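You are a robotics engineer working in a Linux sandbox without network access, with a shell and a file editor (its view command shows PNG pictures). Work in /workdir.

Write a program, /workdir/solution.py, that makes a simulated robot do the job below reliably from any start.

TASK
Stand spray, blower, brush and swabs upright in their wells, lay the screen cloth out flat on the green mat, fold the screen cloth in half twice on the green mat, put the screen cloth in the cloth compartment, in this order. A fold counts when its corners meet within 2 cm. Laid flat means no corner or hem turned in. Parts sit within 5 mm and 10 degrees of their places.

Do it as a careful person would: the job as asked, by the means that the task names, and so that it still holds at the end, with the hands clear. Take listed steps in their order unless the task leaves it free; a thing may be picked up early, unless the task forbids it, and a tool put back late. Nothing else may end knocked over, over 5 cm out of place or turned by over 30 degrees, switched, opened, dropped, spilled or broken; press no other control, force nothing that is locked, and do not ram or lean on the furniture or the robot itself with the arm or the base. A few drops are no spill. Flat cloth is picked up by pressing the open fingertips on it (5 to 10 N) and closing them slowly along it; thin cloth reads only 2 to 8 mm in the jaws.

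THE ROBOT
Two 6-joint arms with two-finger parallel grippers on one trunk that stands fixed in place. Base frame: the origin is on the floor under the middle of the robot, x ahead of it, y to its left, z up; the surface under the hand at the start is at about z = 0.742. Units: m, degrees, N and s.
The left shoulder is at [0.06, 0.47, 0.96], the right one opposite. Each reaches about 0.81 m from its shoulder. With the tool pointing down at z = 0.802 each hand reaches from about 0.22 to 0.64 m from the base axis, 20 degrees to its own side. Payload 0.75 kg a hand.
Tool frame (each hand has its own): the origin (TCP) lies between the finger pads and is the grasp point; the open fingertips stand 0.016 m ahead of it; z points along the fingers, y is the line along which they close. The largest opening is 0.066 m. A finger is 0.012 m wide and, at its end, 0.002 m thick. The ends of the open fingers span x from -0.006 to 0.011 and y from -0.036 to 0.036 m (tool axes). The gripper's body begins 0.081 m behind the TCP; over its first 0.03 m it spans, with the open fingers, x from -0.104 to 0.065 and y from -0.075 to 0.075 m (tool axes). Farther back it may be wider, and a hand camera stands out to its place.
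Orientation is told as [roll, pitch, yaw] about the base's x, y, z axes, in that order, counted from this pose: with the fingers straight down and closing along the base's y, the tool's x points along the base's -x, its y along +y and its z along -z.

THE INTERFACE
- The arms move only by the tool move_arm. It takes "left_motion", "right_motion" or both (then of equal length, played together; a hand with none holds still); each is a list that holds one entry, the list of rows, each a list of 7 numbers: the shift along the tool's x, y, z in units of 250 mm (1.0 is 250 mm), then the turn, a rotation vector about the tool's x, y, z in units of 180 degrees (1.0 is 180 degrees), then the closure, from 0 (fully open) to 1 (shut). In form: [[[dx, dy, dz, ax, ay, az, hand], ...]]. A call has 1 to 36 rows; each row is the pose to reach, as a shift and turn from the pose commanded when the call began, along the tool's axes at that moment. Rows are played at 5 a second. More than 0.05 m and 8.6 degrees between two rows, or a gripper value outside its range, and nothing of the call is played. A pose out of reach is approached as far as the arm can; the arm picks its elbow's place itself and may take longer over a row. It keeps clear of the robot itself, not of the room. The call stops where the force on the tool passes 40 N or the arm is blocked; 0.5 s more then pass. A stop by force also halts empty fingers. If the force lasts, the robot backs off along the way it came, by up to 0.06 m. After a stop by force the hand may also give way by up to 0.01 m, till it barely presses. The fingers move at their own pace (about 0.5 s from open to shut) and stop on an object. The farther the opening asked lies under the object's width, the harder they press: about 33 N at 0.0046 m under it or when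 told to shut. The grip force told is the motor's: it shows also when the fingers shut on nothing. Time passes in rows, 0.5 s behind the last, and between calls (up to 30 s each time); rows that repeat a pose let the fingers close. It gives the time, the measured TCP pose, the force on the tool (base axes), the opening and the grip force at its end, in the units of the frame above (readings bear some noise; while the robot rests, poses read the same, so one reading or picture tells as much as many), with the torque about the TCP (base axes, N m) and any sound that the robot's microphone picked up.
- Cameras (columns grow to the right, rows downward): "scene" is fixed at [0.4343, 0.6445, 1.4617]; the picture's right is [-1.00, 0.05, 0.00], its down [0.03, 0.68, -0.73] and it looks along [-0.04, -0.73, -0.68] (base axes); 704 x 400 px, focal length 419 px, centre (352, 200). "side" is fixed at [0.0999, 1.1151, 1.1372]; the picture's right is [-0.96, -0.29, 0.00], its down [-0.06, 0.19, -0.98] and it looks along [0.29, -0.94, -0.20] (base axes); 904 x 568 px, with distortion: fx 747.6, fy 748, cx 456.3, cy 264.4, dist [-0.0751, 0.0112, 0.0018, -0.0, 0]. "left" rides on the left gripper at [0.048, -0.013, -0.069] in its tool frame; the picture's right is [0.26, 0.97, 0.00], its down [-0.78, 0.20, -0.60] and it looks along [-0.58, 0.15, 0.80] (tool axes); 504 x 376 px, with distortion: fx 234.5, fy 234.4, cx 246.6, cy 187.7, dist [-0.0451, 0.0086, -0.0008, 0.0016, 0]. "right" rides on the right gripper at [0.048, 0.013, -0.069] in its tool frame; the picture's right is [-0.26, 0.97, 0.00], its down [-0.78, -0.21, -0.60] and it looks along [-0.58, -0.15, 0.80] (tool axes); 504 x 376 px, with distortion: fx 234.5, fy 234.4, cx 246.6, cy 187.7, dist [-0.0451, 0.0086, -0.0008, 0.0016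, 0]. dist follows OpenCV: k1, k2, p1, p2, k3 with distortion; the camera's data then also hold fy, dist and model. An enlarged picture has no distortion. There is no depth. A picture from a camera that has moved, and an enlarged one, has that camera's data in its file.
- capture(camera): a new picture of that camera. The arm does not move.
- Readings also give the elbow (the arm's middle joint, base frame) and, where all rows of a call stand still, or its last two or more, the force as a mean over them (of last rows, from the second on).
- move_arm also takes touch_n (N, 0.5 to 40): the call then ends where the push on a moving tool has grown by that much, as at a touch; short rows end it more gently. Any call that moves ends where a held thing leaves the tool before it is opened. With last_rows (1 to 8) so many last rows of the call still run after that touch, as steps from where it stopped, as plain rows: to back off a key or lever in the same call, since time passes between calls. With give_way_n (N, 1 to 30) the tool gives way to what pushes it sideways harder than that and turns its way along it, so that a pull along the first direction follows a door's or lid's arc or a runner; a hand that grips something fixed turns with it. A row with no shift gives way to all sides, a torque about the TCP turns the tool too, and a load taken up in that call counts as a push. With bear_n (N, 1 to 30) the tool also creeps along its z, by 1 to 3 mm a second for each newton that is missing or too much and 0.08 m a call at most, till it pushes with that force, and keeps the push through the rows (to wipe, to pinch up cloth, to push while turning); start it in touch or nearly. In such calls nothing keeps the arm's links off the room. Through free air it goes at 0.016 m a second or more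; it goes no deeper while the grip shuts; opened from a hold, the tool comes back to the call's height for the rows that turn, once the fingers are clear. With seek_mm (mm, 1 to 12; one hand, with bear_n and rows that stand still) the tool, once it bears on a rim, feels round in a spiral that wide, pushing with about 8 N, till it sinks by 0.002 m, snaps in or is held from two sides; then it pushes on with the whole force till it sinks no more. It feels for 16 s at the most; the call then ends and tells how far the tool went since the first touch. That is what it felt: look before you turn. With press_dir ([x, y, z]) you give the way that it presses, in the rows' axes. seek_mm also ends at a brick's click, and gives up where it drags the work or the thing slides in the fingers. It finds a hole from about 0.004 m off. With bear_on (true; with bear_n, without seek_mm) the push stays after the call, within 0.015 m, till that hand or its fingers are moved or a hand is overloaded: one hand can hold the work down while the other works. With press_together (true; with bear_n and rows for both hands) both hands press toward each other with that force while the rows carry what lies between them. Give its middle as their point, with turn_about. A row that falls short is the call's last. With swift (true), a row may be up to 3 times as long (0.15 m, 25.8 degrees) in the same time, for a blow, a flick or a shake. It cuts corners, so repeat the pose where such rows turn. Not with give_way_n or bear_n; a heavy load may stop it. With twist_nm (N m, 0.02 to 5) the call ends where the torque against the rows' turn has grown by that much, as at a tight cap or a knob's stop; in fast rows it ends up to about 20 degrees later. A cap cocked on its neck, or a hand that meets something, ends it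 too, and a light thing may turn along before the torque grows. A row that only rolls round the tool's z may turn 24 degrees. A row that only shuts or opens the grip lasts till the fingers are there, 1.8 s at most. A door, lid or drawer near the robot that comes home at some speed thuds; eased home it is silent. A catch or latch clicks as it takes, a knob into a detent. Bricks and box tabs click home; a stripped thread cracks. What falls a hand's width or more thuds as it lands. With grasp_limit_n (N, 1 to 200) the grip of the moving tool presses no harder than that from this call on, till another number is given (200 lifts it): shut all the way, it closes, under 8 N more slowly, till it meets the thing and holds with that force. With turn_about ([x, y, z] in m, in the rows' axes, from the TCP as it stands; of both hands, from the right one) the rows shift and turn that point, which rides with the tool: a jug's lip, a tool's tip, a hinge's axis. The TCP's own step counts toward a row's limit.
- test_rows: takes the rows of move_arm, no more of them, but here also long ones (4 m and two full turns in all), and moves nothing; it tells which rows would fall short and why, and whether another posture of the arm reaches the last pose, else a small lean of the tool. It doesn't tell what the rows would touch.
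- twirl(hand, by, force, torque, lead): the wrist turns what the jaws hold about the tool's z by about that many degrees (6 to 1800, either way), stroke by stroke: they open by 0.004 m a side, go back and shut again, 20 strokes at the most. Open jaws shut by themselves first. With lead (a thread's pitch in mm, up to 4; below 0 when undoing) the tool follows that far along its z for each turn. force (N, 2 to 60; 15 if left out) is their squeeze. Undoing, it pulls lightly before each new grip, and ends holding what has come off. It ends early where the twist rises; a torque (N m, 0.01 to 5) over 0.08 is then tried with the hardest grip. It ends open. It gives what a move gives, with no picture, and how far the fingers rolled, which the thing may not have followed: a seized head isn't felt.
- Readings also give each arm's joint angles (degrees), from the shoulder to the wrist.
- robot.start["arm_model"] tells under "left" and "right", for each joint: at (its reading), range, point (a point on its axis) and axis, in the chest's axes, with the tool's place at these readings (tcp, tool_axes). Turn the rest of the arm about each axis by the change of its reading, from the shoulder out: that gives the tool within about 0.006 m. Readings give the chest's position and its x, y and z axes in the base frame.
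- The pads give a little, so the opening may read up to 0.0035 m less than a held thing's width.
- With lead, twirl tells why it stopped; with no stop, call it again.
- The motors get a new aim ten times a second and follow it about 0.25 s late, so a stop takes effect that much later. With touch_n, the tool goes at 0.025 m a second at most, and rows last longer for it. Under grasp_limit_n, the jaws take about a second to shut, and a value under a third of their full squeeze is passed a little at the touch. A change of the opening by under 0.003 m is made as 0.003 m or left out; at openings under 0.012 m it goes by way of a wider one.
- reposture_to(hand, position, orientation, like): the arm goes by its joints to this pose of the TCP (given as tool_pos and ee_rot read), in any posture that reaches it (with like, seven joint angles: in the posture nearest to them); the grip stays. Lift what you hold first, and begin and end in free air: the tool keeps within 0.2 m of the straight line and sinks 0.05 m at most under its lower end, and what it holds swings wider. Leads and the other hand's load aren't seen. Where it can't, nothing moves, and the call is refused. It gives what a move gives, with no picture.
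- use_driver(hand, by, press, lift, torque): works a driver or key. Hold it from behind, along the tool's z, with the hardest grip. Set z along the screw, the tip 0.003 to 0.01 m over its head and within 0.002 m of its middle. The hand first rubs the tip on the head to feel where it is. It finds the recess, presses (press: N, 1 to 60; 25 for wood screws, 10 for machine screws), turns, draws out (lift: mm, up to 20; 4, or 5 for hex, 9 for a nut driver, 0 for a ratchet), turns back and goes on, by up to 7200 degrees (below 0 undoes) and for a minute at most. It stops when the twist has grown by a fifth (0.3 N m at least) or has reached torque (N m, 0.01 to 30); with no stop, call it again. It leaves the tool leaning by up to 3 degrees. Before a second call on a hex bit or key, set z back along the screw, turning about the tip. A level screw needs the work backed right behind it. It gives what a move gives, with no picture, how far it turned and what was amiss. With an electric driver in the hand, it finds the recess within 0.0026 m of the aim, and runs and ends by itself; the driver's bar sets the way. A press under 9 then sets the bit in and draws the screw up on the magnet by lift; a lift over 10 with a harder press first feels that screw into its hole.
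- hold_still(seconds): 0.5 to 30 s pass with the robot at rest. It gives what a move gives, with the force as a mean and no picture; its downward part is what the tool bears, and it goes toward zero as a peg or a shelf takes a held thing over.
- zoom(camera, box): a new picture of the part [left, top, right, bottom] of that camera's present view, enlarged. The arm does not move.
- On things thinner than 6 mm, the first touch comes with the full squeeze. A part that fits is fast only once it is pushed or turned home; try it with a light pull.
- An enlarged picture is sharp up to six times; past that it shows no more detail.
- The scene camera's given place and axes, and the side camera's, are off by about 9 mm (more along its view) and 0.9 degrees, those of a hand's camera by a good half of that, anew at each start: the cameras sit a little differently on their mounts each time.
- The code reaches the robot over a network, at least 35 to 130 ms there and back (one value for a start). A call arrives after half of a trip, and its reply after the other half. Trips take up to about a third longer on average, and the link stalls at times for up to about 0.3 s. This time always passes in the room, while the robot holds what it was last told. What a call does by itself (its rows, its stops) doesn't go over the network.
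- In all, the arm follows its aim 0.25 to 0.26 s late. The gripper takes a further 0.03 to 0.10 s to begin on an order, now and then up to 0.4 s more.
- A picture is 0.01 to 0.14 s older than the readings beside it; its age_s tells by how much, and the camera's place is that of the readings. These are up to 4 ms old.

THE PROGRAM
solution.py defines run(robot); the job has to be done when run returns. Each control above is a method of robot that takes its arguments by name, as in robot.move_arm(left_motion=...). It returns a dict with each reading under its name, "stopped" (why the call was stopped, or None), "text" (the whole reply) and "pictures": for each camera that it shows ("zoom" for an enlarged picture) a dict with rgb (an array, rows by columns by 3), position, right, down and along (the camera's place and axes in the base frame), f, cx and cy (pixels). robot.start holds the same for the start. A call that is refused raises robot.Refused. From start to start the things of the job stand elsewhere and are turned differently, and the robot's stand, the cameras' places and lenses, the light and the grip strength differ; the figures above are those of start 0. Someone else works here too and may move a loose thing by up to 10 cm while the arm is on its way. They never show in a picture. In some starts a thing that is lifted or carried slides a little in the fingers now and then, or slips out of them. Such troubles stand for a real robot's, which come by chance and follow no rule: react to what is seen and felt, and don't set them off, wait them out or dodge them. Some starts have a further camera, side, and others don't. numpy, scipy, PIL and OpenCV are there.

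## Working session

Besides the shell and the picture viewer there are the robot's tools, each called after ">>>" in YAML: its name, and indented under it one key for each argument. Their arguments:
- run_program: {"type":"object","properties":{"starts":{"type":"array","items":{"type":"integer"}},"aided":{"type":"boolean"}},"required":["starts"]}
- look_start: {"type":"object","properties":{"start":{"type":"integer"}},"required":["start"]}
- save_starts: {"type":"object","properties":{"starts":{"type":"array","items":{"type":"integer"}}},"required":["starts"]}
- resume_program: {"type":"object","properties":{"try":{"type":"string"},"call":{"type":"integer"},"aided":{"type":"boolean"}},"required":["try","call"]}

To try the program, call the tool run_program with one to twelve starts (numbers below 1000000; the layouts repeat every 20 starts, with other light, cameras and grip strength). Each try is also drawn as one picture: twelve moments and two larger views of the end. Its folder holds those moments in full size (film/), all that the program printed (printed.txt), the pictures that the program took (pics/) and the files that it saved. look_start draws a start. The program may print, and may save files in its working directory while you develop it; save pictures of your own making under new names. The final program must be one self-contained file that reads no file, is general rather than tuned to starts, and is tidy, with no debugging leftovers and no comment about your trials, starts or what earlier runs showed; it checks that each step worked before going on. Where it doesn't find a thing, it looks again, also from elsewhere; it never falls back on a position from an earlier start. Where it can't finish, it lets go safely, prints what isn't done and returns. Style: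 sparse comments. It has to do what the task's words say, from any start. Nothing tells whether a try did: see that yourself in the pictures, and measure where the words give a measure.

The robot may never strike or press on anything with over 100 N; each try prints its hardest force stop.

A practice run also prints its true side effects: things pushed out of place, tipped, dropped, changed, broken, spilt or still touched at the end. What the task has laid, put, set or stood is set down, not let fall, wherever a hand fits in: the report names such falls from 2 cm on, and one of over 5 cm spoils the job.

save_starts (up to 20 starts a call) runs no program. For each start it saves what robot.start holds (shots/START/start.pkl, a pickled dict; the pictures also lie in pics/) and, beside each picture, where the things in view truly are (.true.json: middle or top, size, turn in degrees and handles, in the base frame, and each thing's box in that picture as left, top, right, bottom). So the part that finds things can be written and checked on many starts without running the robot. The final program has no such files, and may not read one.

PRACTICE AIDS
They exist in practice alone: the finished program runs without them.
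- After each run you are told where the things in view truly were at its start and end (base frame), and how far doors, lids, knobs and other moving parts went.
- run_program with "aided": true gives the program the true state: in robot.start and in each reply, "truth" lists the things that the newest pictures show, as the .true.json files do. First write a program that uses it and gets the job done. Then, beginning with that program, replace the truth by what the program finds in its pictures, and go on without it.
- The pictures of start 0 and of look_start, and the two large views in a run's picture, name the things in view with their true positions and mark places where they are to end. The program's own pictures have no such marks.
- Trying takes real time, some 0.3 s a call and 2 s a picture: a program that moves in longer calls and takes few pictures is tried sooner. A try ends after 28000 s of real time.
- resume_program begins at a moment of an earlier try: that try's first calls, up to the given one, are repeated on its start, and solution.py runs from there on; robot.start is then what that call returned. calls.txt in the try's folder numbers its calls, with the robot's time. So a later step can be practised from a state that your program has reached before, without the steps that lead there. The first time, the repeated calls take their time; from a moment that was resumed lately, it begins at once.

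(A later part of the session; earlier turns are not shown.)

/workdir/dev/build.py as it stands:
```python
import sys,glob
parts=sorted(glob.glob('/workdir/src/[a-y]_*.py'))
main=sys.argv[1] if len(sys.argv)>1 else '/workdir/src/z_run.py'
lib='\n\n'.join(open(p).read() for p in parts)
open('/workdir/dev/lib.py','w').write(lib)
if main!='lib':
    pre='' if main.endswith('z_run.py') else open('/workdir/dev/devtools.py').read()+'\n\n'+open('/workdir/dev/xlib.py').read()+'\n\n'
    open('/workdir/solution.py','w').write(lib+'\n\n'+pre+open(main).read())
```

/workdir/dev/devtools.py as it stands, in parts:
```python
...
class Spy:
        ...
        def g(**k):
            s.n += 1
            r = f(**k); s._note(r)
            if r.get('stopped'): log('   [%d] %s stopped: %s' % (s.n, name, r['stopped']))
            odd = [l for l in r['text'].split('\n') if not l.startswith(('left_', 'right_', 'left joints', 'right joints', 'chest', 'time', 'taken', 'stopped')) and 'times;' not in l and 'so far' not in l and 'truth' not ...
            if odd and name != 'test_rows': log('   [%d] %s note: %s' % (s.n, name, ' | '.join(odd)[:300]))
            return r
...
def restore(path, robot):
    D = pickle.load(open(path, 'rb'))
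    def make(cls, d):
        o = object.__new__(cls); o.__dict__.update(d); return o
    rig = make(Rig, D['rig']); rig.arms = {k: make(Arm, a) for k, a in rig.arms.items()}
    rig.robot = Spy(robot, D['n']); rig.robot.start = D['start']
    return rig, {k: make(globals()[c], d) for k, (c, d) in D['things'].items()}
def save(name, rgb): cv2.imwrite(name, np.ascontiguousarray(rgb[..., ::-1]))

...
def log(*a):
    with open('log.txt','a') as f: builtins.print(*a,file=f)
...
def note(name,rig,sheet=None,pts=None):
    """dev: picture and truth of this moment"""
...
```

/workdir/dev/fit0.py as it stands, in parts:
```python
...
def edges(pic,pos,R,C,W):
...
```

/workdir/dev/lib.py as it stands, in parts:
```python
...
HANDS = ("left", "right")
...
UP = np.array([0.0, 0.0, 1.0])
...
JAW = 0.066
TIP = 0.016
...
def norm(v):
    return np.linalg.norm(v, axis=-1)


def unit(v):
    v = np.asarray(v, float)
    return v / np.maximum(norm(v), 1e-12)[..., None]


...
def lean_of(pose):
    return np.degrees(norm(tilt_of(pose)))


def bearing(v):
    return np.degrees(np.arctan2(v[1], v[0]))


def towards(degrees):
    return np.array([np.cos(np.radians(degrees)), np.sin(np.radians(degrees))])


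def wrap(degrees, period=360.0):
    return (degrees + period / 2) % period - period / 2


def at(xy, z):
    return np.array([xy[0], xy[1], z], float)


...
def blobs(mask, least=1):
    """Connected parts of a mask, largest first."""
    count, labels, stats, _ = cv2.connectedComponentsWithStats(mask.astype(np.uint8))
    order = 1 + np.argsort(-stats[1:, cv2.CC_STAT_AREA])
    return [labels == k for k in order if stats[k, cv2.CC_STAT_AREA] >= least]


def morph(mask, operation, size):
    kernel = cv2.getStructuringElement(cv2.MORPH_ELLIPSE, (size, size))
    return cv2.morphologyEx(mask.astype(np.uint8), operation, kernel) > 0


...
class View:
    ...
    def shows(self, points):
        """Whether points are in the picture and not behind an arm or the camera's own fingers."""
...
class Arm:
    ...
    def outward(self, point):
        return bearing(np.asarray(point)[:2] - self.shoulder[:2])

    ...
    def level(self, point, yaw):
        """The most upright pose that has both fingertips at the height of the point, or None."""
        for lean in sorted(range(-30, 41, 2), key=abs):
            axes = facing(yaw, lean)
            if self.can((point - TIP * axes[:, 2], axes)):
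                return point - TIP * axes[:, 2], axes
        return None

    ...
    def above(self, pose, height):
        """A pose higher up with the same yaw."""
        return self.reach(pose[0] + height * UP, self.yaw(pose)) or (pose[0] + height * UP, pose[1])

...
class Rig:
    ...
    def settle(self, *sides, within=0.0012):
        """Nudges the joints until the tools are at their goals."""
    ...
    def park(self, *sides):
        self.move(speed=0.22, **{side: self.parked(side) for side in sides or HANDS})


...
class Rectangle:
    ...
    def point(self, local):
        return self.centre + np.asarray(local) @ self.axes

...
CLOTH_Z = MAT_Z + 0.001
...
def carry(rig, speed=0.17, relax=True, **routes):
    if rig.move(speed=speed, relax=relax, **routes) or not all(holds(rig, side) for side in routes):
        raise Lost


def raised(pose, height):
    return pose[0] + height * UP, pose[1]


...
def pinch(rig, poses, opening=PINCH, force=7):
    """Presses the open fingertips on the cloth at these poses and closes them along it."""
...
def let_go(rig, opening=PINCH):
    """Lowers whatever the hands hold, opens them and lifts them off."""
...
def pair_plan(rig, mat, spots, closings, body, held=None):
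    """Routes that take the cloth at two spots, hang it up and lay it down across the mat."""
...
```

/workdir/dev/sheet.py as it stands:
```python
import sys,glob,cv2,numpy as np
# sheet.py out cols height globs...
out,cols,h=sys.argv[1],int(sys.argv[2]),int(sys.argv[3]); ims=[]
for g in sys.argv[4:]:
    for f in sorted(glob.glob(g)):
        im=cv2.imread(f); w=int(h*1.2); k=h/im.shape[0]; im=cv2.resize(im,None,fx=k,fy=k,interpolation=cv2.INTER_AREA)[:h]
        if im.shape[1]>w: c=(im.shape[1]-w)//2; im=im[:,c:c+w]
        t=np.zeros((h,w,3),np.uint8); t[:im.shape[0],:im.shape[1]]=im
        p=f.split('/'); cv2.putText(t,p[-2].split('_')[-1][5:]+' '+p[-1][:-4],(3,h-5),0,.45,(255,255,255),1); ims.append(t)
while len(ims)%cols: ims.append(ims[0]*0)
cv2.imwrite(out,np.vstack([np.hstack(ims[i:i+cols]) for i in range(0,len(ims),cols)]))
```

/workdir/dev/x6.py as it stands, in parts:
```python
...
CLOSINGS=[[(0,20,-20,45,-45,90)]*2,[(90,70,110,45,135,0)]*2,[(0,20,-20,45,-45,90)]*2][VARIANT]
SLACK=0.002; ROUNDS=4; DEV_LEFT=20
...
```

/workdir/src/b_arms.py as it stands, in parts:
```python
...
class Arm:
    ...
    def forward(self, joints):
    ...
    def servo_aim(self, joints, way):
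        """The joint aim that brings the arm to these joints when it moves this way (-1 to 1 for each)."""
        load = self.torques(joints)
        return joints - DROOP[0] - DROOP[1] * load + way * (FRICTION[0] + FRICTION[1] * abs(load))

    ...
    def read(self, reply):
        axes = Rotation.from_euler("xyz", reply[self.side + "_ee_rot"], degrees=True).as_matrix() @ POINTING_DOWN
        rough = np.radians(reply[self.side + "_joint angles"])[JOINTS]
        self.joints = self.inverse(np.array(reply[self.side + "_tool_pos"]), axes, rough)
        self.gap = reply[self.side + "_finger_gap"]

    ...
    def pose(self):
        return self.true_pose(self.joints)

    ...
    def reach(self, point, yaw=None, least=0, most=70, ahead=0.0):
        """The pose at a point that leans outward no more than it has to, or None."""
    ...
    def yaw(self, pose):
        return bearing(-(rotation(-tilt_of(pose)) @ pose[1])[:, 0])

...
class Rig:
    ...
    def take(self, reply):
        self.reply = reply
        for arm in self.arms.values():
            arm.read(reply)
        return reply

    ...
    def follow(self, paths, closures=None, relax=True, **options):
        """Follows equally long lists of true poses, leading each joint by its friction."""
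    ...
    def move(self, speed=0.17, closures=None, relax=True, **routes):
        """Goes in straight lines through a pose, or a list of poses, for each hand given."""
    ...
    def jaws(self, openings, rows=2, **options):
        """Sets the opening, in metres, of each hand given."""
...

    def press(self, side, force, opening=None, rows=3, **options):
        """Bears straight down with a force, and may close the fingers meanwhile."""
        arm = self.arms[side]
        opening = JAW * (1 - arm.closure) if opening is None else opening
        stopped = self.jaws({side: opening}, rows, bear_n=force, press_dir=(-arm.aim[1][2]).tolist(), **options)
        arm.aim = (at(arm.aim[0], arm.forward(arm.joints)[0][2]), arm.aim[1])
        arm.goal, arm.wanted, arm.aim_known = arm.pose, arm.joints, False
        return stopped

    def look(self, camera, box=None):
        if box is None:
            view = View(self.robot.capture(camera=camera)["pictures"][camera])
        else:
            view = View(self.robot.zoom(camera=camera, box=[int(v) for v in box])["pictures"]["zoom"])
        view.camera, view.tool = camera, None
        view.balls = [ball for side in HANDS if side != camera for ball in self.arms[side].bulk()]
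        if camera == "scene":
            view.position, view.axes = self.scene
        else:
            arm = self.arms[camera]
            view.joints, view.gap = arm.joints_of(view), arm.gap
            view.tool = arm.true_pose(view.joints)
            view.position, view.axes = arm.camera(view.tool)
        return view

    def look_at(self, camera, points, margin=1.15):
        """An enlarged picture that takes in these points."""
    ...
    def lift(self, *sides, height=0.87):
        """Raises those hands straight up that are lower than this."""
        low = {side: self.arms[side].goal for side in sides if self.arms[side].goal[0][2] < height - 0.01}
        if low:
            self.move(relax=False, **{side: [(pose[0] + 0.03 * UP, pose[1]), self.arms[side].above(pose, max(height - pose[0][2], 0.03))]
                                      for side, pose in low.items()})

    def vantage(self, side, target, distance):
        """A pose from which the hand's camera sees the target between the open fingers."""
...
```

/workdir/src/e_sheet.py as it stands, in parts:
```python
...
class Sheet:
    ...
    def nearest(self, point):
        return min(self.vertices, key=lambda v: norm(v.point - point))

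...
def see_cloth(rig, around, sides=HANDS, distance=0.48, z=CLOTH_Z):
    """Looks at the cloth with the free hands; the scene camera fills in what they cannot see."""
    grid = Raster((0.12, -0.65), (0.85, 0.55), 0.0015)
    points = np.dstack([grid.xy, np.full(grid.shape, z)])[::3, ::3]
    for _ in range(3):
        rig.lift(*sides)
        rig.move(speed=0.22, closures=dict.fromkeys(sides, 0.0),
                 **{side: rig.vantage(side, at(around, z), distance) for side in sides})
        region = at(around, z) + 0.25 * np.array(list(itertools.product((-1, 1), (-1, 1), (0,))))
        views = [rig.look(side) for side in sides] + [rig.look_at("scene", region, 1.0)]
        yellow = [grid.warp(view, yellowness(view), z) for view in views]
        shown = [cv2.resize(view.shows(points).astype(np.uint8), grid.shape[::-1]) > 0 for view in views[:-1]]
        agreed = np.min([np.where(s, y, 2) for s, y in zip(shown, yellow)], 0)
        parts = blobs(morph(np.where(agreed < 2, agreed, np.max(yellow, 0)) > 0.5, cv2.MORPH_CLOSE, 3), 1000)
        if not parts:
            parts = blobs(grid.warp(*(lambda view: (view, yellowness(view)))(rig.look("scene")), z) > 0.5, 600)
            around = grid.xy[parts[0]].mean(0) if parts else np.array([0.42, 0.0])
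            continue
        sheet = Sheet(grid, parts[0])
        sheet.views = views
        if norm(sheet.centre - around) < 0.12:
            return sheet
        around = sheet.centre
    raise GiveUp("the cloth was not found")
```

View /workdir/tmp/m1.png

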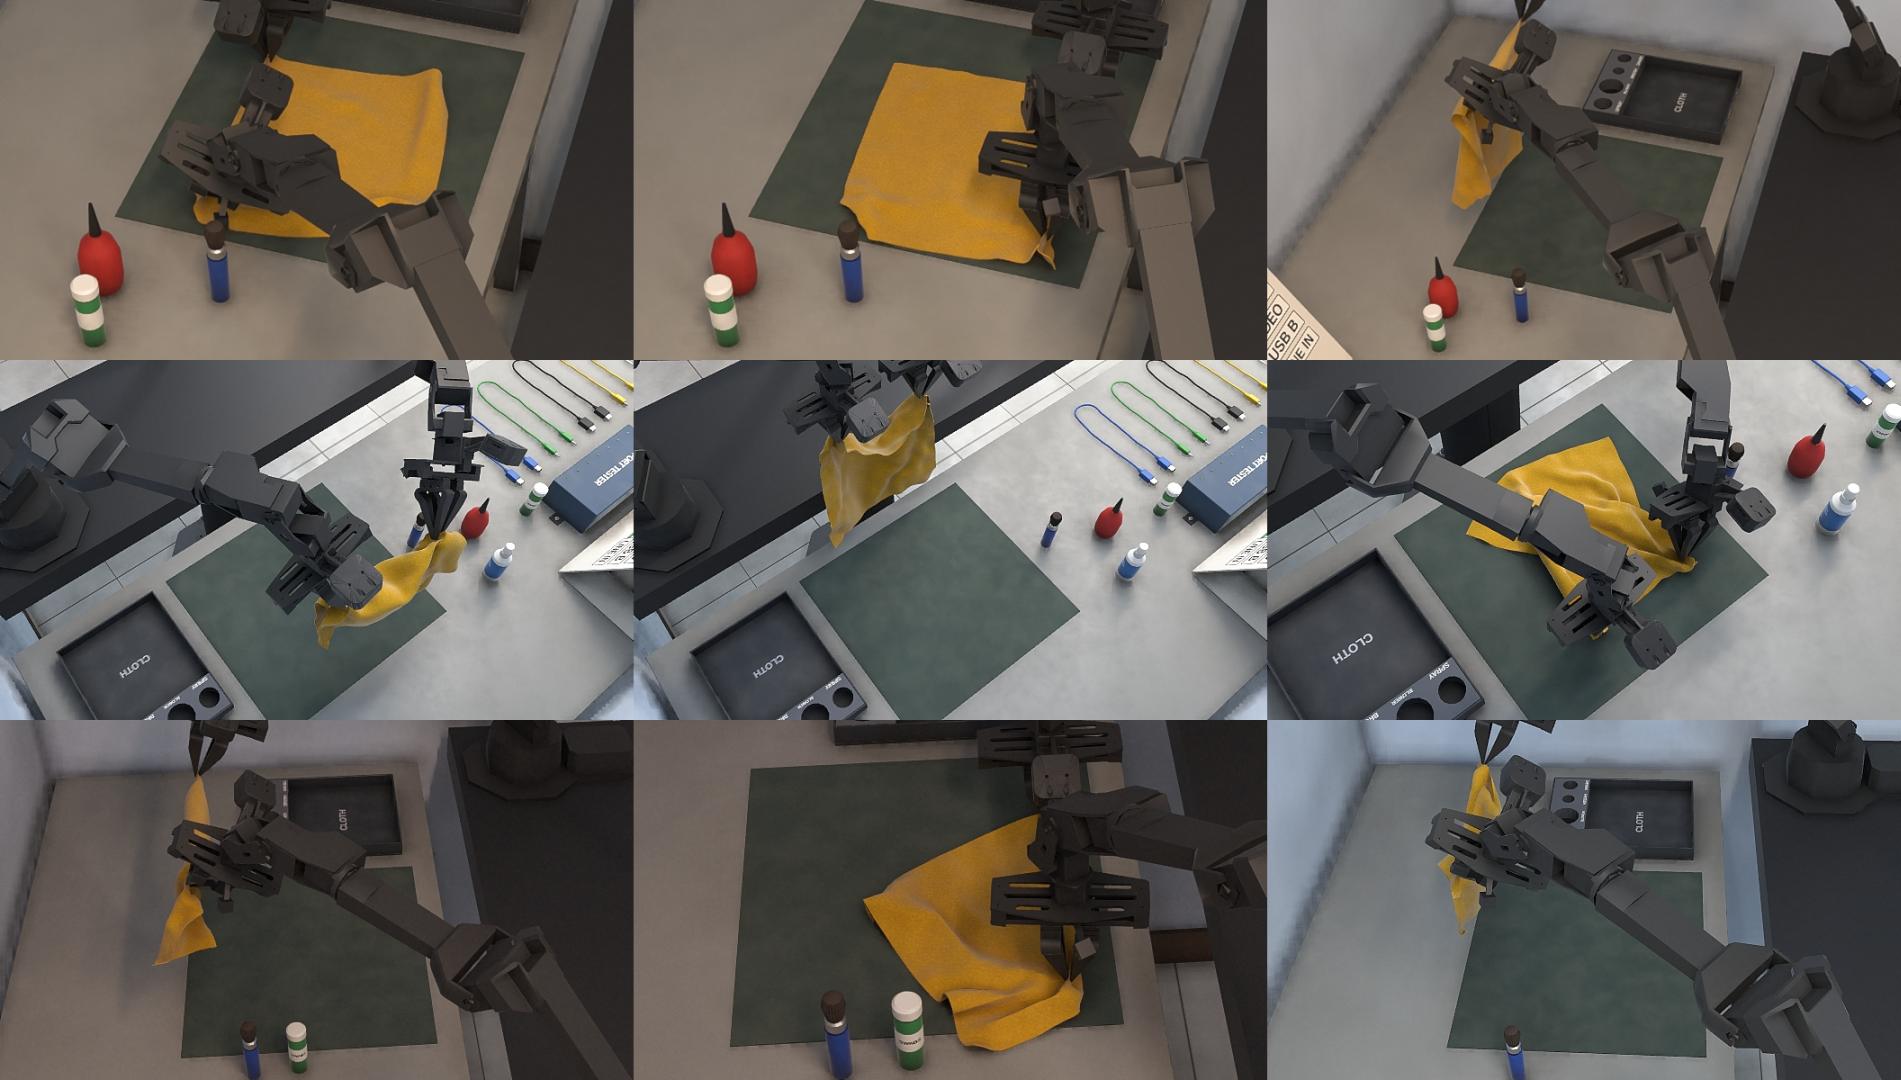

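```bash
cd /workdir && cat >> dev/devtools.py <<'E'
def adopt(robot, ckpt, n0=0):
    """resume anywhere: calibration from a checkpoint, state from robot.start"""
    rig, things = restore(ckpt, robot); rig.robot.n = n0
    rig.take(robot.start)
    for a in rig.arms.values():
        a.wanted = a.joints.copy(); a.goal = a.pose; a.aim = a.forward(a.servo_aim(a.joints, 0))[:2]; a.aim_known = False
        a.closure = 1.0 if a.gap < .012 else float(np.clip(1 - a.gap / JAW, 0, 1))
    return rig, things
def closeup(rig, name, p, side, dist=.17, r=.05):
    rig.lift(side); rig.move(speed=.22, closures={side: 0.0}, **{side: rig.vantage(side, np.array(p, float), dist)})
    save(name + '.png', rig.look_at(side, np.array(p) + r * np.array(list(itertools.product((-1, 1), (-1, 1), (0,)))), 1.0).rgb)
def true_corners(rig): return np.array(rig.robot.truth['screen cloth']['own_corners'])
E
python3 - <<'E'
p='/workdir/src/b_arms.py'; s=open(p).read()
old=s[s.index("    def press(self, side"):s.index("    def look(self, camera")]
new='''    def press(self, side, force, opening=None, rows=3, way=-UP, **options):
        """Bears with a force, straight down unless told otherwise, and may close the fingers meanwhile."""
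        arm = self.arms[side]
        opening = JAW * (1 - arm.closure) if opening is None else opening
        aim = arm.aim
        stopped = self.jaws({side: opening}, rows, bear_n=force, press_dir=(way @ aim[1]).tolist(), **options)
        if not stopped:
            arm.aim = (aim[0] + way * (way @ (arm.forward(arm.joints)[0] - aim[0])), aim[1])
        arm.goal, arm.wanted, arm.aim_known = arm.pose, arm.joints, False
        return stopped

'''
s=s.replace(old,new); open(p,'w').write(s)
p='/workdir/src/e_sheet.py'; s=open(p).read()
s=s.replace('''        shown = [cv2.resize(view.shows(points).astype(np.uint8), grid.shape[::-1]) > 0 for view in views[:-1]]
        agreed = np.min([np.where(s, y, 2) for s, y in zip(shown, yellow)], 0)
        parts = blobs(morph(np.where(agreed < 2, agreed, np.max(yellow, 0)) > 0.5, cv2.MORPH_CLOSE, 3), 1000)
''','''        fused = np.max(yellow, 0)
        for view, seen in sorted(zip(views[:-1], yellow), key=lambda pair: -norm(pair[0].position[:2] - around)):
            shown = cv2.resize(view.shows(points).astype(np.uint8), grid.shape[::-1]) > 0
            fused = np.where(shown | (seen > 0.5), seen, fused)
        parts = blobs(morph(fused > 0.5, cv2.MORPH_CLOSE, 5), 1000)
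''')
open(p,'w').write(s)
E
cat > dev/x7.py <<'E'
VARIANT=0; CLOSINGS=[(0,20,-20,45,-45,90)]*2; SLACK=0.0
def forces(rig,tag): log(tag,[(rig.reply[s+'_contact_force'],rig.arms[s].pose[0].round(3).tolist(),rig.arms[s].gap) for s in HANDS],rig.robot.time)
def run(robot):
  try:
    one=robot.start['time_s']>255
    rig,th=adopt(robot,'/workdir/runs/011_start%d/cal.ckpt'%(1 if one else 17),142 if one else 125); mat=th['mat']
    let_go(rig); sheet=see_cloth(rig,mat.point([-.02,.04])); note('look',rig,sheet)
    c=true_corners(rig)
    for k in range(4):
        side='left' if c[k,1]>mat.centre[1]+.05 else 'right'; closeup(rig,'c%d'%k,c[k],side)
    near=sorted(np.argsort(c[:,0])[:2],key=lambda k:-c[k,1]); pair=[sheet.nearest(c[k,:2]) for k in near]
    closings={s:bearing(sheet.centre-v.point)+90 for s,v in zip(HANDS,pair)}
    spots={s:c[k,:2]+.028*unit(sheet.centre-c[k,:2]) for s,k in zip(HANDS,near)}
    routes=pair_plan(rig,mat,spots,closings,sheet.centre)
    pinch(rig,{s:r[0] for s,r in routes.items()},opening=.03); forces(rig,'pinched')
    mid=lambda r:(r[2][0]*.5+r[3][0]*.5+[-.08,0,.04],r[2][1])
    carry(rig,**{s:[r[1],rig.arms[s].reach(np.array([.42,r[3][0][1],1.08]),rig.arms[s].yaw(r[3]))] for s,r in routes.items()})
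    box=np.array([[x,y,z] for x in (.38,.46) for y in (-.3,.06) for z in (.76,1.1)])
    note('up',rig,pts=box); forces(rig,'up')
    for k in range(2):
        rig.press('right',2+2*k,rows=8,way=np.array([0,-1.,0])); forces(rig,'stretch'); note('taut',rig,pts=box)
    base={s:a.goal for s,a in rig.arms.items()}
    for vec in ([.05,0,0],[0,0,.05]):
        path={s:[(b[0]+np.array(vec)*k,b[1]) for k in (-1,1,-1,1,-1,1,-1,1,0,0)] for s,b in base.items()}
        log(rig.follow(path,swift=True)); forces(rig,'shaken'); note('shaken',rig,pts=box)
    ys={s:a.goal[0][1] for s,a in rig.arms.items()}
    key=lambda x,z:{s:a.reach(np.array([x,ys[s],z]),a.yaw(routes[s][3]),ahead=TIP) for s,a in rig.arms.items()}
    carry(rig,**key(.62,1.0)); carry(rig,**key(.46,.80)); note('half',rig); carry(rig,**key(.29,.775)); note('low',rig)
    carry(rig,**key(.305,.755)); let_go(rig,.03); sheet=see_cloth(rig,mat.point([-.02,.04])); note('look',rig,sheet)
    c=true_corners(rig)
    for k in range(4):
        side='left' if c[k,1]>mat.centre[1]+.05 else 'right'; closeup(rig,'d%d'%k,c[k],side)
  except Exception: log(traceback.format_exc())
E
python3 dev/build.py dev/x7.py
```

```text
(no output)
```

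>>> resume_program:
  try: "runs/011_start1"
  call: 142
  aided: true

```text
start 1: the program ran to its end; ended at 308 s after 29 calls; force stops 0; side effects: care cloth is still touched; picture: runs/012_start1/film.png
truly, at the start (base frame, m): spray bottle middle [0.466, 0.31, 0.799], turned -100.0 degrees; air blower middle [0.622, 0.128, 0.802], turned -150.0 degrees; dust brush middle [0.497, 0.107, 0.795], turned -90.0 degrees; swab tube middle [0.604, 0.2, 0.784], turned 38.0 degrees; screen cloth middle [0.379, 0.17, 0.76], its own corners [[0.34, 0.275, 0.741], [0.375, 0.176, 0.741], [0.485, 0.111, 0.741], [0.295, 0.144, 0.741]], 23% lying open; green mat top [0.46, -0.17, 0.742], turned 90.0 degrees; cloth compartment top [0.386, -0.505, 0.744], turned -90.0 degrees; video plug middle [0.51, 0.621, 0.746], turned -90.0 degrees; sound plug middle [0.513, 0.554, 0.745], turned -90.0 degrees; sound lead middle [0.376, 0.525, 0.743]; sound plug middle [0.513, 0.496, 0.745], turned -90.0 degrees; network plug middle [0.512, 0.429, 0.747], turned -90.0 degrees; network lead middle [0.376, 0.4, 0.743]
truly, at the end (base frame, m): spray bottle middle [0.466, 0.31, 0.799], turned -100.0 degrees; air blower middle [0.622, 0.128, 0.802], turned -150.0 degrees; dust brush middle [0.497, 0.107, 0.795], turned -90.0 degrees; swab tube middle [0.604, 0.2, 0.784], turned 38.0 degrees; screen cloth middle [0.422, -0.122, 0.745], its own corners [[0.304, 0.016, 0.743], [0.513, -0.015, 0.743], [0.57, -0.262, 0.743], [0.338, -0.273, 0.743]], 80% lying open; green mat top [0.46, -0.17, 0.742], turned 90.0 degrees; kit case middle [0.42, -0.505, 0.754], turned -90.0 degrees; network lead middle [0.376, 0.4, 0.743]; network plug middle [0.512, 0.371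, 0.747], turned -90.0 degrees
```

>>> resume_program:
  try: "runs/011_start17"
  call: 125
  aided: true

```text
start 17: the program ran to its end; ended at 295 s after 39 calls; force stops 0; side effects: care cloth is still touched; picture: runs/013_start17/film.png
truly, at the start (base frame, m): spray bottle middle [0.646, 0.205, 0.799], turned -66.0 degrees; air blower middle [0.552, 0.247, 0.802], turned -117.0 degrees; dust brush middle [0.5, 0.131, 0.795], turned -88.0 degrees; swab tube middle [0.588, 0.377, 0.784], turned 38.0 degrees; screen cloth middle [0.372, 0.136, 0.764], its own corners [[0.331, 0.237, 0.741], [0.36, 0.126, 0.741], [0.465, 0.096, 0.748], [0.306, 0.131, 0.741]], 18% lying open; green mat top [0.46, -0.12, 0.742], turned 90.0 degrees; cloth compartment top [0.386, -0.455, 0.744], turned -90.0 degrees; sound lead middle [0.376, 0.575, 0.743]; video plug middle [0.51, 0.671, 0.746], turned -90.0 degrees; sound plug middle [0.513, 0.604, 0.745], turned -90.0 degrees; sound plug middle [0.513, 0.546, 0.745], turned -90.0 degrees; network lead middle [0.376, 0.45, 0.743]; network plug middle [0.512, 0.479, 0.747], turned -90.0 degrees; network plug middle [0.512, 0.421, 0.747], turned -90.0 degrees
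truly, at the end (base frame, m): spray bottle middle [0.646, 0.205, 0.799], turned -66.0 degrees; air blower middle [0.552, 0.247, 0.802], turned -117.0 degrees; dust brush middle [0.5, 0.131, 0.795], turned -88.0 degrees; swab tube middle [0.588, 0.377, 0.784], turned 38.0 degrees; screen cloth middle [0.527, -0.109, 0.755], its own corners [[0.456, -0.247, 0.825], [0.632, -0.241, 0.743], [0.618, 0.047, 0.753], [0.44, 0.003, 0.743]], 57% lying open; green mat top [0.46, -0.12, 0.742], turned 90.0 degrees; cloth compartment top [0.386, -0.455, 0.744], turned -90.0 degrees; kit case middle [0.42, -0.455, 0.754], turned -90.0 degrees; network plug middle [0.512, 0.421, 0.747], turned -90.0 degrees; network lead middle [0.376, 0.45, 0.743]
```

```bash
cd /workdir && ls -ld --time-style=full-iso runs/01[23]*/log.txt runs/01[23]*/c0.png; cat runs/01[23]*/log.txt | cut -c1-220
```

```text
-rw-r--r-- 1 agent agent 190715 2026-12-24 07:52:51.629788102 +0000 runs/012_start1/c0.png
-rw-r--r-- 1 agent agent    602 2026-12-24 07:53:16.297786994 +0000 runs/012_start1/log.txt
-rw-r--r-- 1 agent agent 184754 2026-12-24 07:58:36.049772634 +0000 runs/013_start17/c0.png
-rw-r--r-- 1 agent agent   2226 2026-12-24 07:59:43.613769600 +0000 runs/013_start17/log.txt
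n01_look c 150 t 275.3 w 318 [[0.302, 0.017, 0.743], [0.519, -0.017, 0.743], [0.575, -0.26, 0.743], [0.334, -0.271, 0.743]] 0.85 [0.0659, 0.0659] ('area 0.868', [0.266, 0.298])
   [169] move_arm stopped: stopped in row 5 (left hand): the held thing left the tool; the commanded pose is now the measured one
Traceback (most recent call last):
  File "solution.py", line 1140, in run
    pinch(rig,{s:r[0] for s,r in routes.items()},opening=.03); forces(rig,'pinched')
    ~~~~~^^^^^^^^^^^^^^^^^^^^^^^^^^^^^^^^^^^^^^^^^^^^^^^^^^^^
  File "solution.py", line 879, in pinch
    raise Lost
<run_path>.Lost

n01_look c 133 t 241.9 w 286 [[0.334, -0.233, 0.743], [0.572, -0.186, 0.743], [0.583, 0.016, 0.747], [0.33, 0.043, 0.749]] 0.71 [0.066, 0.066] ('area 0.698', [0.289, 0.272])
pinched [([-2.5, 3.2, 11.8], [0.348, 0.019, 0.758], 0.0013), ([-2.9, 2.2, 13.0], [0.347, -0.207, 0.758], 0.0022)] 268.5
n02_up c 152 t 272.0 w 313 [[0.407, -0.219, 1.075], [0.409, -0.218, 0.838], [0.434, 0.06, 0.839], [0.417, 0.03, 1.04]] 0.2 [0.0013, 0.0021] 
up [([8.0, -9.5, 6.6], [0.42, 0.026, 1.077], 0.0013), ([-11.4, -8.5, -11.0], [0.42, -0.195, 1.08], 0.0021)] 272.0
stretch [([3.2, -4.4, 1.3], [0.42, 0.026, 1.077], 0.0013), ([19.0, 15.2, 10.4], [0.422, -0.201, 1.074], 0.0021)] 274.3
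n03_taut c 154 t 274.3 w 317 [[0.408, -0.226, 1.069], [0.428, -0.217, 0.828], [0.452, 0.06, 0.84], [0.417, 0.03, 1.039]] 0.2 [0.0013, 0.0021] 
stretch [([2.0, -3.6, 0.5], [0.42, 0.026, 1.077], 0.0013), ([17.9, 13.0, 9.0], [0.422, -0.225, 1.074], 0.0021)] 276.6
n04_taut c 156 t 276.6 w 320 [[0.408, -0.249, 1.069], [0.431, -0.23, 0.827], [0.448, 0.052, 0.838], [0.417, 0.024, 1.037]] 0.19 [0.0013, 0.0021] 
None
shaken [([-5.5, 6.4, -7.6], [0.419, 0.022, 1.074], 0.0015), ([2.2, 1.9, -0.4], [0.42, -0.228, 1.071], 0.0021)] 283.0
n05_shaken c 158 t 283.0 w 331 [[0.406, -0.252, 1.067], [0.404, -0.235, 0.827], [0.447, 0.043, 0.834], [0.411, 0.02, 1.037]] 0.18 [0.0015, 0.0021] 
   [159] move_arm note: left hand out of reach, approached as far as the arm can: row 6 (row 6: the arm is stretched; short by 0.004 m and 0.0 degrees)
None
shaken [([-9.5, 12.4, -8.3], [0.415, 0.03, 1.117], 0.0016), ([-17.6, -10.8, -14.6], [0.426, -0.228, 1.125], 0.0021)] 286.7
n06_shaken c 160 t 286.7 w 337 [[0.413, -0.252, 1.121], [0.447, -0.243, 0.88], [0.437, 0.04, 0.87], [0.405, 0.024, 1.079]] 0.19 [0.0016, 0.0021] 
   [164] move_arm stopped: stopped in row 9 (left hand): the held thing left the tool; the commanded pose is now the measured one
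Traceback (most recent call last):
  File "solution.py", line 1153, in run
    carry(rig,**key(.62,1.0)); carry(rig,**key(.46,.80)); note('half',rig); carry(rig,**key(.29,.775)); note('low',rig)
                               ~~~~~^^^^^^^^^^^^^^^^^^^^
  File "solution.py", line 858, in carry
    raise Lost
<run_path>.Lost
```

```bash
cd /workdir && python3 dev/sheet.py tmp/m1.png 4 376 'runs/012_start1/n01*.png' 'runs/012_start1/c?.png' 'runs/013_start17/n01*.png' 'runs/013_start17/c[12].png' 'runs/013_start17/n0[2456]*.png'
```

```text
(no output)
```

View /workdir/tmp/m1.png

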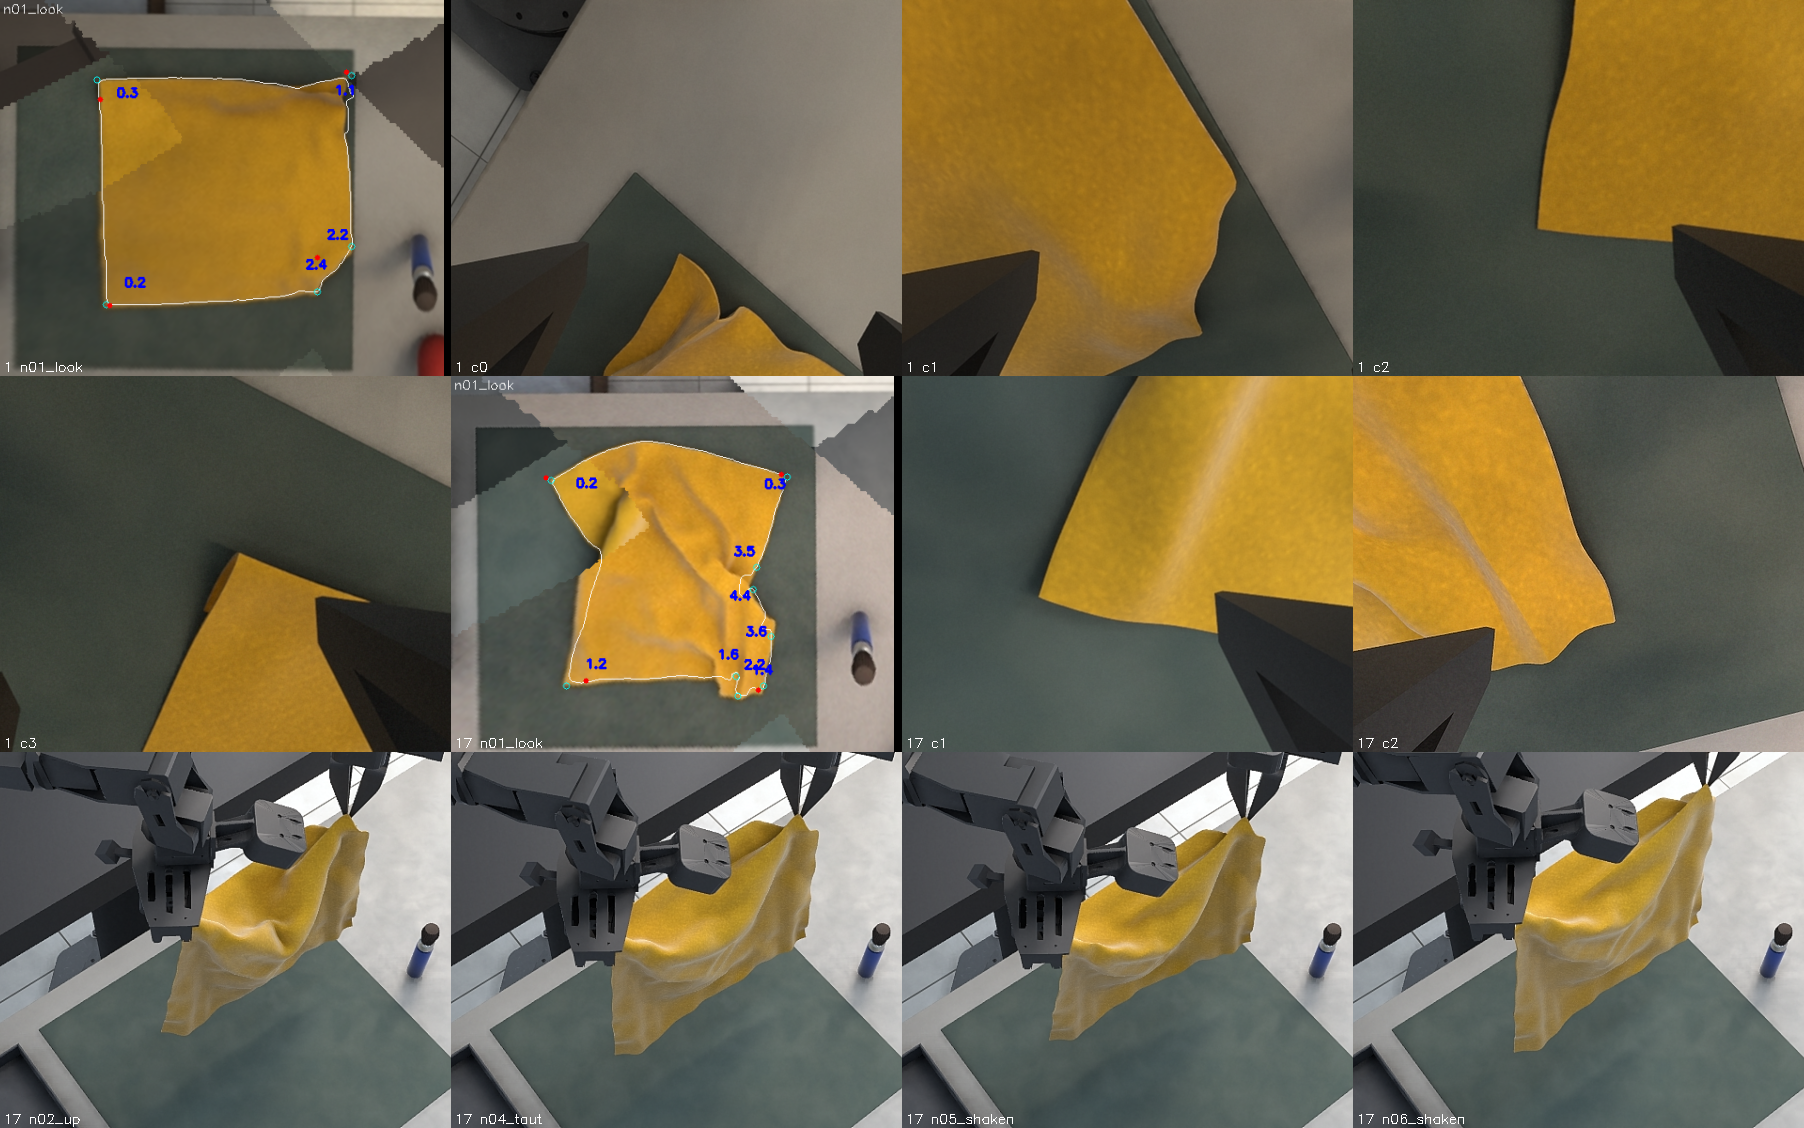

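```bash
cd /workdir && cat > dev/xlib.py <<'E'
def any_level(arm,xy,closing,z=CLOTH_Z):
    ps=[p for p in (arm.level(at(xy,z),closing+90),arm.level(at(xy,z),closing-90)) if p]
    return min(ps,key=lambda p:abs(wrap(arm.yaw(p)-arm.outward(p[0])))+2*lean_of(p)) if ps else None
def touch(rig,side,pose,opening,force):
    rig.lift(side)
    rig.move(speed=.22,closures={side:1-opening/JAW},**{side:[rig.arms[side].above(pose,.1),raised(pose,.03)]}); rig.settle(side,within=.002)
    rig.move(speed=.08,relax=False,**{side:raised(pose,.002)})
    if force: rig.press(side,force)
def slide(rig,side,shift,force,speed=.05):
    a=rig.arms[side]; n=int(np.ceil(norm(shift)/speed*5)); g=a.goal; R=a.aim[1]
    r=rig.follow({side:[(g[0]+at(shift,0)*k/n,g[1]) for k in range(1,n+1)]},relax=False,**(dict(bear_n=force,press_dir=(-R[2]).tolist()) if force else {}))
    a.aim=(at(a.aim[0],a.forward(a.joints)[0][2]),a.aim[1]) if force else a.aim; a.aim_known=False
    log('slide',r,a.pose[0],a.goal[0],rig.reply[side+'_contact_force'])
def peek(rig,name,cam,p,r=.05):
    save(name+'.png',rig.look_at(cam,np.array(p)+r*np.array(list(itertools.product((-1,1),(-1,1),(0,.6)))),1.0).rgb); log(name,true_corners(rig).tolist(),[a.gap for a in rig.arms.values()],rig.robot.time)
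E
cat > dev/x8.py <<'E'
def run(robot):
  try:
    rig,th=adopt(robot,'/workdir/runs/011_start1/cal.ckpt',142); mat=th['mat']; L,R=rig.arms['left'],rig.arms['right']
    let_go(rig); rig.park('left')
    touch(rig,'right',any_level(R,[.46,-.25],0),.066,3); slide(rig,'right',np.array([-.01,-.07]),3); rig.lift('right')
    note('slid',rig,see_cloth(rig,mat.point([-.02,.0])))
    c=true_corners(rig)
    touch(rig,'right',any_level(R,[.42,-.25],0),.066,5)
    d=unit(np.array([-1,1.])); p=c[0,:2]-.075*d
    touch(rig,'left',any_level(L,p,45),.012,2); slide(rig,'left',.085*d,2); rig.lift(*HANDS)
    note('wiped',rig,see_cloth(rig,mat.point([-.02,.0])))
    for k,(inner,opening,closing) in enumerate([(.03,.05,0),(.045,.05,45),(.02,.04,0)]):
        sheet=see_cloth(rig,mat.point([-.02,.0])); v=sheet.nearest(np.array([.6,-.35])); way=towards(bearing(v.inward)+(45 if closing==0 else 0))
        side=v.edges[int(np.argmin(abs(np.array(v.edges)@way)))]
        spot=v.point+way*(inner-opening/2)+(side*.012 if closing==0 else 0)
        pose=any_level(R,spot,bearing(way)); rig.move(left=L.reach(np.array([.48,-.04,.86]),-60,least=45))
        touch(rig,'right',pose,opening,7); peek(rig,'e%d_a'%k,'right',at(spot,.745),.03)
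        log(rig.press('right',7,0.0,rows=8)); peek(rig,'e%d_b'%k,'right',at(spot,.745),.03)
        rig.move(right=raised(pose,.05)); peek(rig,'e%d_c'%k,'scene',at(spot,.77))
        rig.move(right=raised(pose,.004)); rig.jaws({'right':.03},4); rig.lift('right'); peek(rig,'e%d_d'%k,'scene',at(spot,.745))
  except Exception: log(traceback.format_exc())
E
python3 dev/build.py dev/x8.py
```

```text
(no output)
```

>>> resume_program:
  try: "runs/011_start1"
  call: 142
  aided: true

```text
start 1: the program ran to its end; ended at 320 s after 38 calls; force stops 0; side effects: none; picture: runs/014_start1/film.png
truly, at the start (base frame, m): spray bottle middle [0.466, 0.31, 0.799], turned -100.0 degrees; air blower middle [0.622, 0.128, 0.802], turned -150.0 degrees; dust brush middle [0.497, 0.107, 0.795], turned -90.0 degrees; swab tube middle [0.604, 0.2, 0.784], turned 38.0 degrees; screen cloth middle [0.379, 0.17, 0.76], its own corners [[0.34, 0.275, 0.741], [0.375, 0.176, 0.741], [0.485, 0.111, 0.741], [0.295, 0.144, 0.741]], 23% lying open; green mat top [0.46, -0.17, 0.742], turned 90.0 degrees; cloth compartment top [0.386, -0.505, 0.744], turned -90.0 degrees; video plug middle [0.51, 0.621, 0.746], turned -90.0 degrees; sound plug middle [0.513, 0.554, 0.745], turned -90.0 degrees; sound lead middle [0.376, 0.525, 0.743]; sound plug middle [0.513, 0.496, 0.745], turned -90.0 degrees; network plug middle [0.512, 0.429, 0.747], turned -90.0 degrees; network lead middle [0.376, 0.4, 0.743]
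truly, at the end (base frame, m): spray bottle middle [0.466, 0.31, 0.799], turned -100.0 degrees; air blower middle [0.622, 0.128, 0.802], turned -150.0 degrees; dust brush middle [0.497, 0.107, 0.795], turned -90.0 degrees; swab tube middle [0.604, 0.2, 0.784], turned 38.0 degrees; screen cloth middle [0.417, -0.18, 0.745], its own corners [[0.283, -0.046, 0.743], [0.508, -0.079, 0.743], [0.566, -0.322, 0.743], [0.335, -0.318, 0.744]], 83% lying open; green mat top [0.46, -0.17, 0.742], turned 90.0 degrees; cloth compartment top [0.386, -0.505, 0.744], turned -90.0 degrees
```

```bash
cd /workdir && cat runs/014*/log.txt | cut -c1-200; python3 dev/sheet.py tmp/m1.png 4 340 'runs/014_start1/e*.png' 'runs/014_start1/n*.png'
```

```text
slide None [ 0.454 -0.311  0.758] [ 0.449 -0.32   0.758] [11.9, 10.8, 6.9]
n01_slid c 159 t 292.7 w 33 [[0.285, -0.046, 0.749], [0.516, -0.076, 0.743], [0.569, -0.325, 0.743], [0.335, -0.32, 0.744]] 0.85 [0.0659, 0.0659] ('area 0.864', [0.269, 0.308])
slide None [ 0.281 -0.043  0.758] [ 0.276 -0.038  0.763] [9.3, -18.6, 0.0]
n02_wiped c 176 t 317.6 w 67 [[0.283, -0.046, 0.743], [0.508, -0.079, 0.743], [0.566, -0.322, 0.743], [0.335, -0.318, 0.744]] 0.83 [0.0659, 0.0659] ('area 0.845', [0.264, 0.305])
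Traceback (most recent call last):
  File "solution.py", line 1156, in run
    pose=any_level(R,spot,bearing(way)); rig.move(left=L.reach(np.array([.48,-.04,.86]),-60,least=45))
                                         ~~~~~~~~^^^^^^^^^^^^^^^^^^^^^^^^^^^^^^^^^^^^^^^^^^^^^^^^^^^^^
  File "solution.py", line 431, in move
    count = max(self.arms[side].rows_needed(paths[side][-1], end, speed) for side, end in zip(routes, leg))
  File "solution.py", line 431, in <genexpr>
    count = max(self.arms[side].rows_needed(paths[side][-1], end, speed) for side, end in zip(routes, leg))
                ~~~~~~~~~~~~~~~~~~~~~~~~~~~^^^^^^^^^^^^^^^^^^^^^^^^^^^^^
  File "solution.py", line 353, in rows_needed
    path = [start] + self.line(start, end, 4)
                     ~~~~~~~~~^^^^^^^^^^^^^^^
  File "solution.py", line 349, in line
    return [(start[0] + (end[0] - start[0]) * k / count, self.blend(start, end, k / count))
                         ~~~^^^
TypeError: 'NoneType' object is not subscriptable
```

View /workdir/tmp/m1.png

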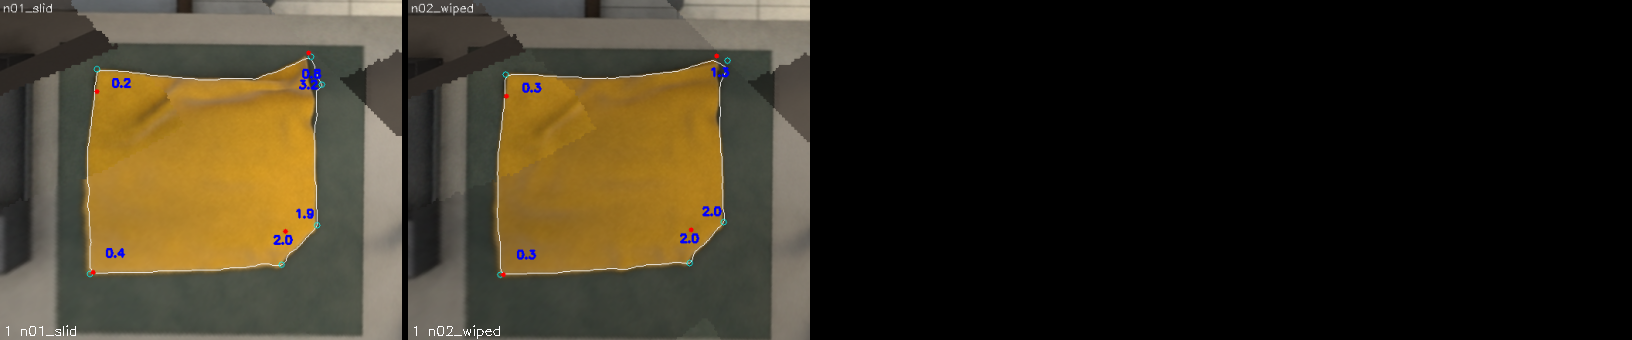

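```bash
cd /workdir && cat > dev/x8.py <<'E'
def run(robot):
  try:
    rig,th=adopt(robot,'/workdir/runs/011_start1/cal.ckpt',142); mat=th['mat']; L,R=rig.arms['left'],rig.arms['right']
    let_go(rig); rig.park('left')
    for k,(inner,opening,closing) in enumerate([(.03,.05,0),(.045,.05,45),(.02,.04,0)]):
        sheet=see_cloth(rig,mat.point([-.02,.0]),['right']); v=sheet.nearest(np.array([.6,-.3])); way=towards(bearing(v.inward)+(45 if closing==0 else 0))
        side=v.edges[int(np.argmin(abs(np.array(v.edges)@way)))]
        spot=v.point+way*(inner-opening/2)+(side*.012 if closing==0 else 0)
        pose=any_level(R,spot,bearing(way))
        touch(rig,'right',pose,opening,7); peek(rig,'e%d_a'%k,'right',at(spot,.745),.03)
        log(rig.press('right',7,0.0,rows=8)); peek(rig,'e%d_b'%k,'right',at(spot,.745),.03)
        rig.move(right=raised(pose,.05)); peek(rig,'e%d_c'%k,'scene',at(spot,.77))
        rig.move(right=raised(pose,.004)); rig.jaws({'right':.03},4); rig.lift('right'); peek(rig,'e%d_d'%k,'scene',at(spot,.745))
    c=true_corners(rig); spot=c[1,:2]+[-.05,-.05]; pose=any_level(R,spot,135) or any_level(R,spot,150)
    touch(rig,'right',pose,.04,7); rig.press('right',7,0.0,rows=6); up=R.above(pose,.17); rig.move(right=up); peek(rig,'f0','scene',at(spot,.82),.09)
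    rig.follow({'right':[(up[0]+np.array([-.02,-.02,0])*k-[.02,.02,0],up[1]) for k in (-1,1,-1,1,-1,1,-1,1,0,0)]},swift=True); peek(rig,'f1','scene',at(spot,.82),.09)
    rig.follow({'right':[(up[0]+np.array([0,0,-.05])*k-[.02,.02,0],up[1]) for k in (-1,1,-1,1,-1,1,0,0)]},swift=True); peek(rig,'f2','scene',at(spot,.82),.09)
    rig.move(right=raised((pose[0]-[.03,.03,0],pose[1]),.01)); rig.jaws({'right':.04},4); rig.lift('right'); note('end',rig,see_cloth(rig,mat.point([-.02,.0])))
  except Exception: log(traceback.format_exc())
E
python3 dev/build.py dev/x8.py
```

```text
(no output)
```

>>> resume_program:
  try: "runs/011_start1"
  call: 142
  aided: true

```text
start 1: the program ran to its end; ended at 384 s after 77 calls; force stops 0; side effects: none; picture: runs/015_start1/film.png
truly, at the start (base frame, m): spray bottle middle [0.466, 0.31, 0.799], turned -100.0 degrees; air blower middle [0.622, 0.128, 0.802], turned -150.0 degrees; dust brush middle [0.497, 0.107, 0.795], turned -90.0 degrees; swab tube middle [0.604, 0.2, 0.784], turned 38.0 degrees; screen cloth middle [0.379, 0.17, 0.76], its own corners [[0.34, 0.275, 0.741], [0.375, 0.176, 0.741], [0.485, 0.111, 0.741], [0.295, 0.144, 0.741]], 23% lying open; green mat top [0.46, -0.17, 0.742], turned 90.0 degrees; cloth compartment top [0.386, -0.505, 0.744], turned -90.0 degrees; video plug middle [0.51, 0.621, 0.746], turned -90.0 degrees; sound plug middle [0.513, 0.554, 0.745], turned -90.0 degrees; sound lead middle [0.376, 0.525, 0.743]; sound plug middle [0.513, 0.496, 0.745], turned -90.0 degrees; network plug middle [0.512, 0.429, 0.747], turned -90.0 degrees; network lead middle [0.376, 0.4, 0.743]
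truly, at the end (base frame, m): spray bottle middle [0.466, 0.31, 0.799], turned -100.0 degrees; air blower middle [0.622, 0.128, 0.802], turned -150.0 degrees; dust brush middle [0.497, 0.107, 0.795], turned -90.0 degrees; swab tube middle [0.604, 0.2, 0.784], turned 38.0 degrees; screen cloth middle [0.479, -0.143, 0.747], its own corners [[0.337, -0.015, 0.76], [0.559, -0.042, 0.743], [0.639, -0.238, 0.743], [0.405, -0.292, 0.743]], 81% lying open; green mat top [0.46, -0.17, 0.742], turned 90.0 degrees; cloth compartment top [0.386, -0.505, 0.744], turned -90.0 degrees
```

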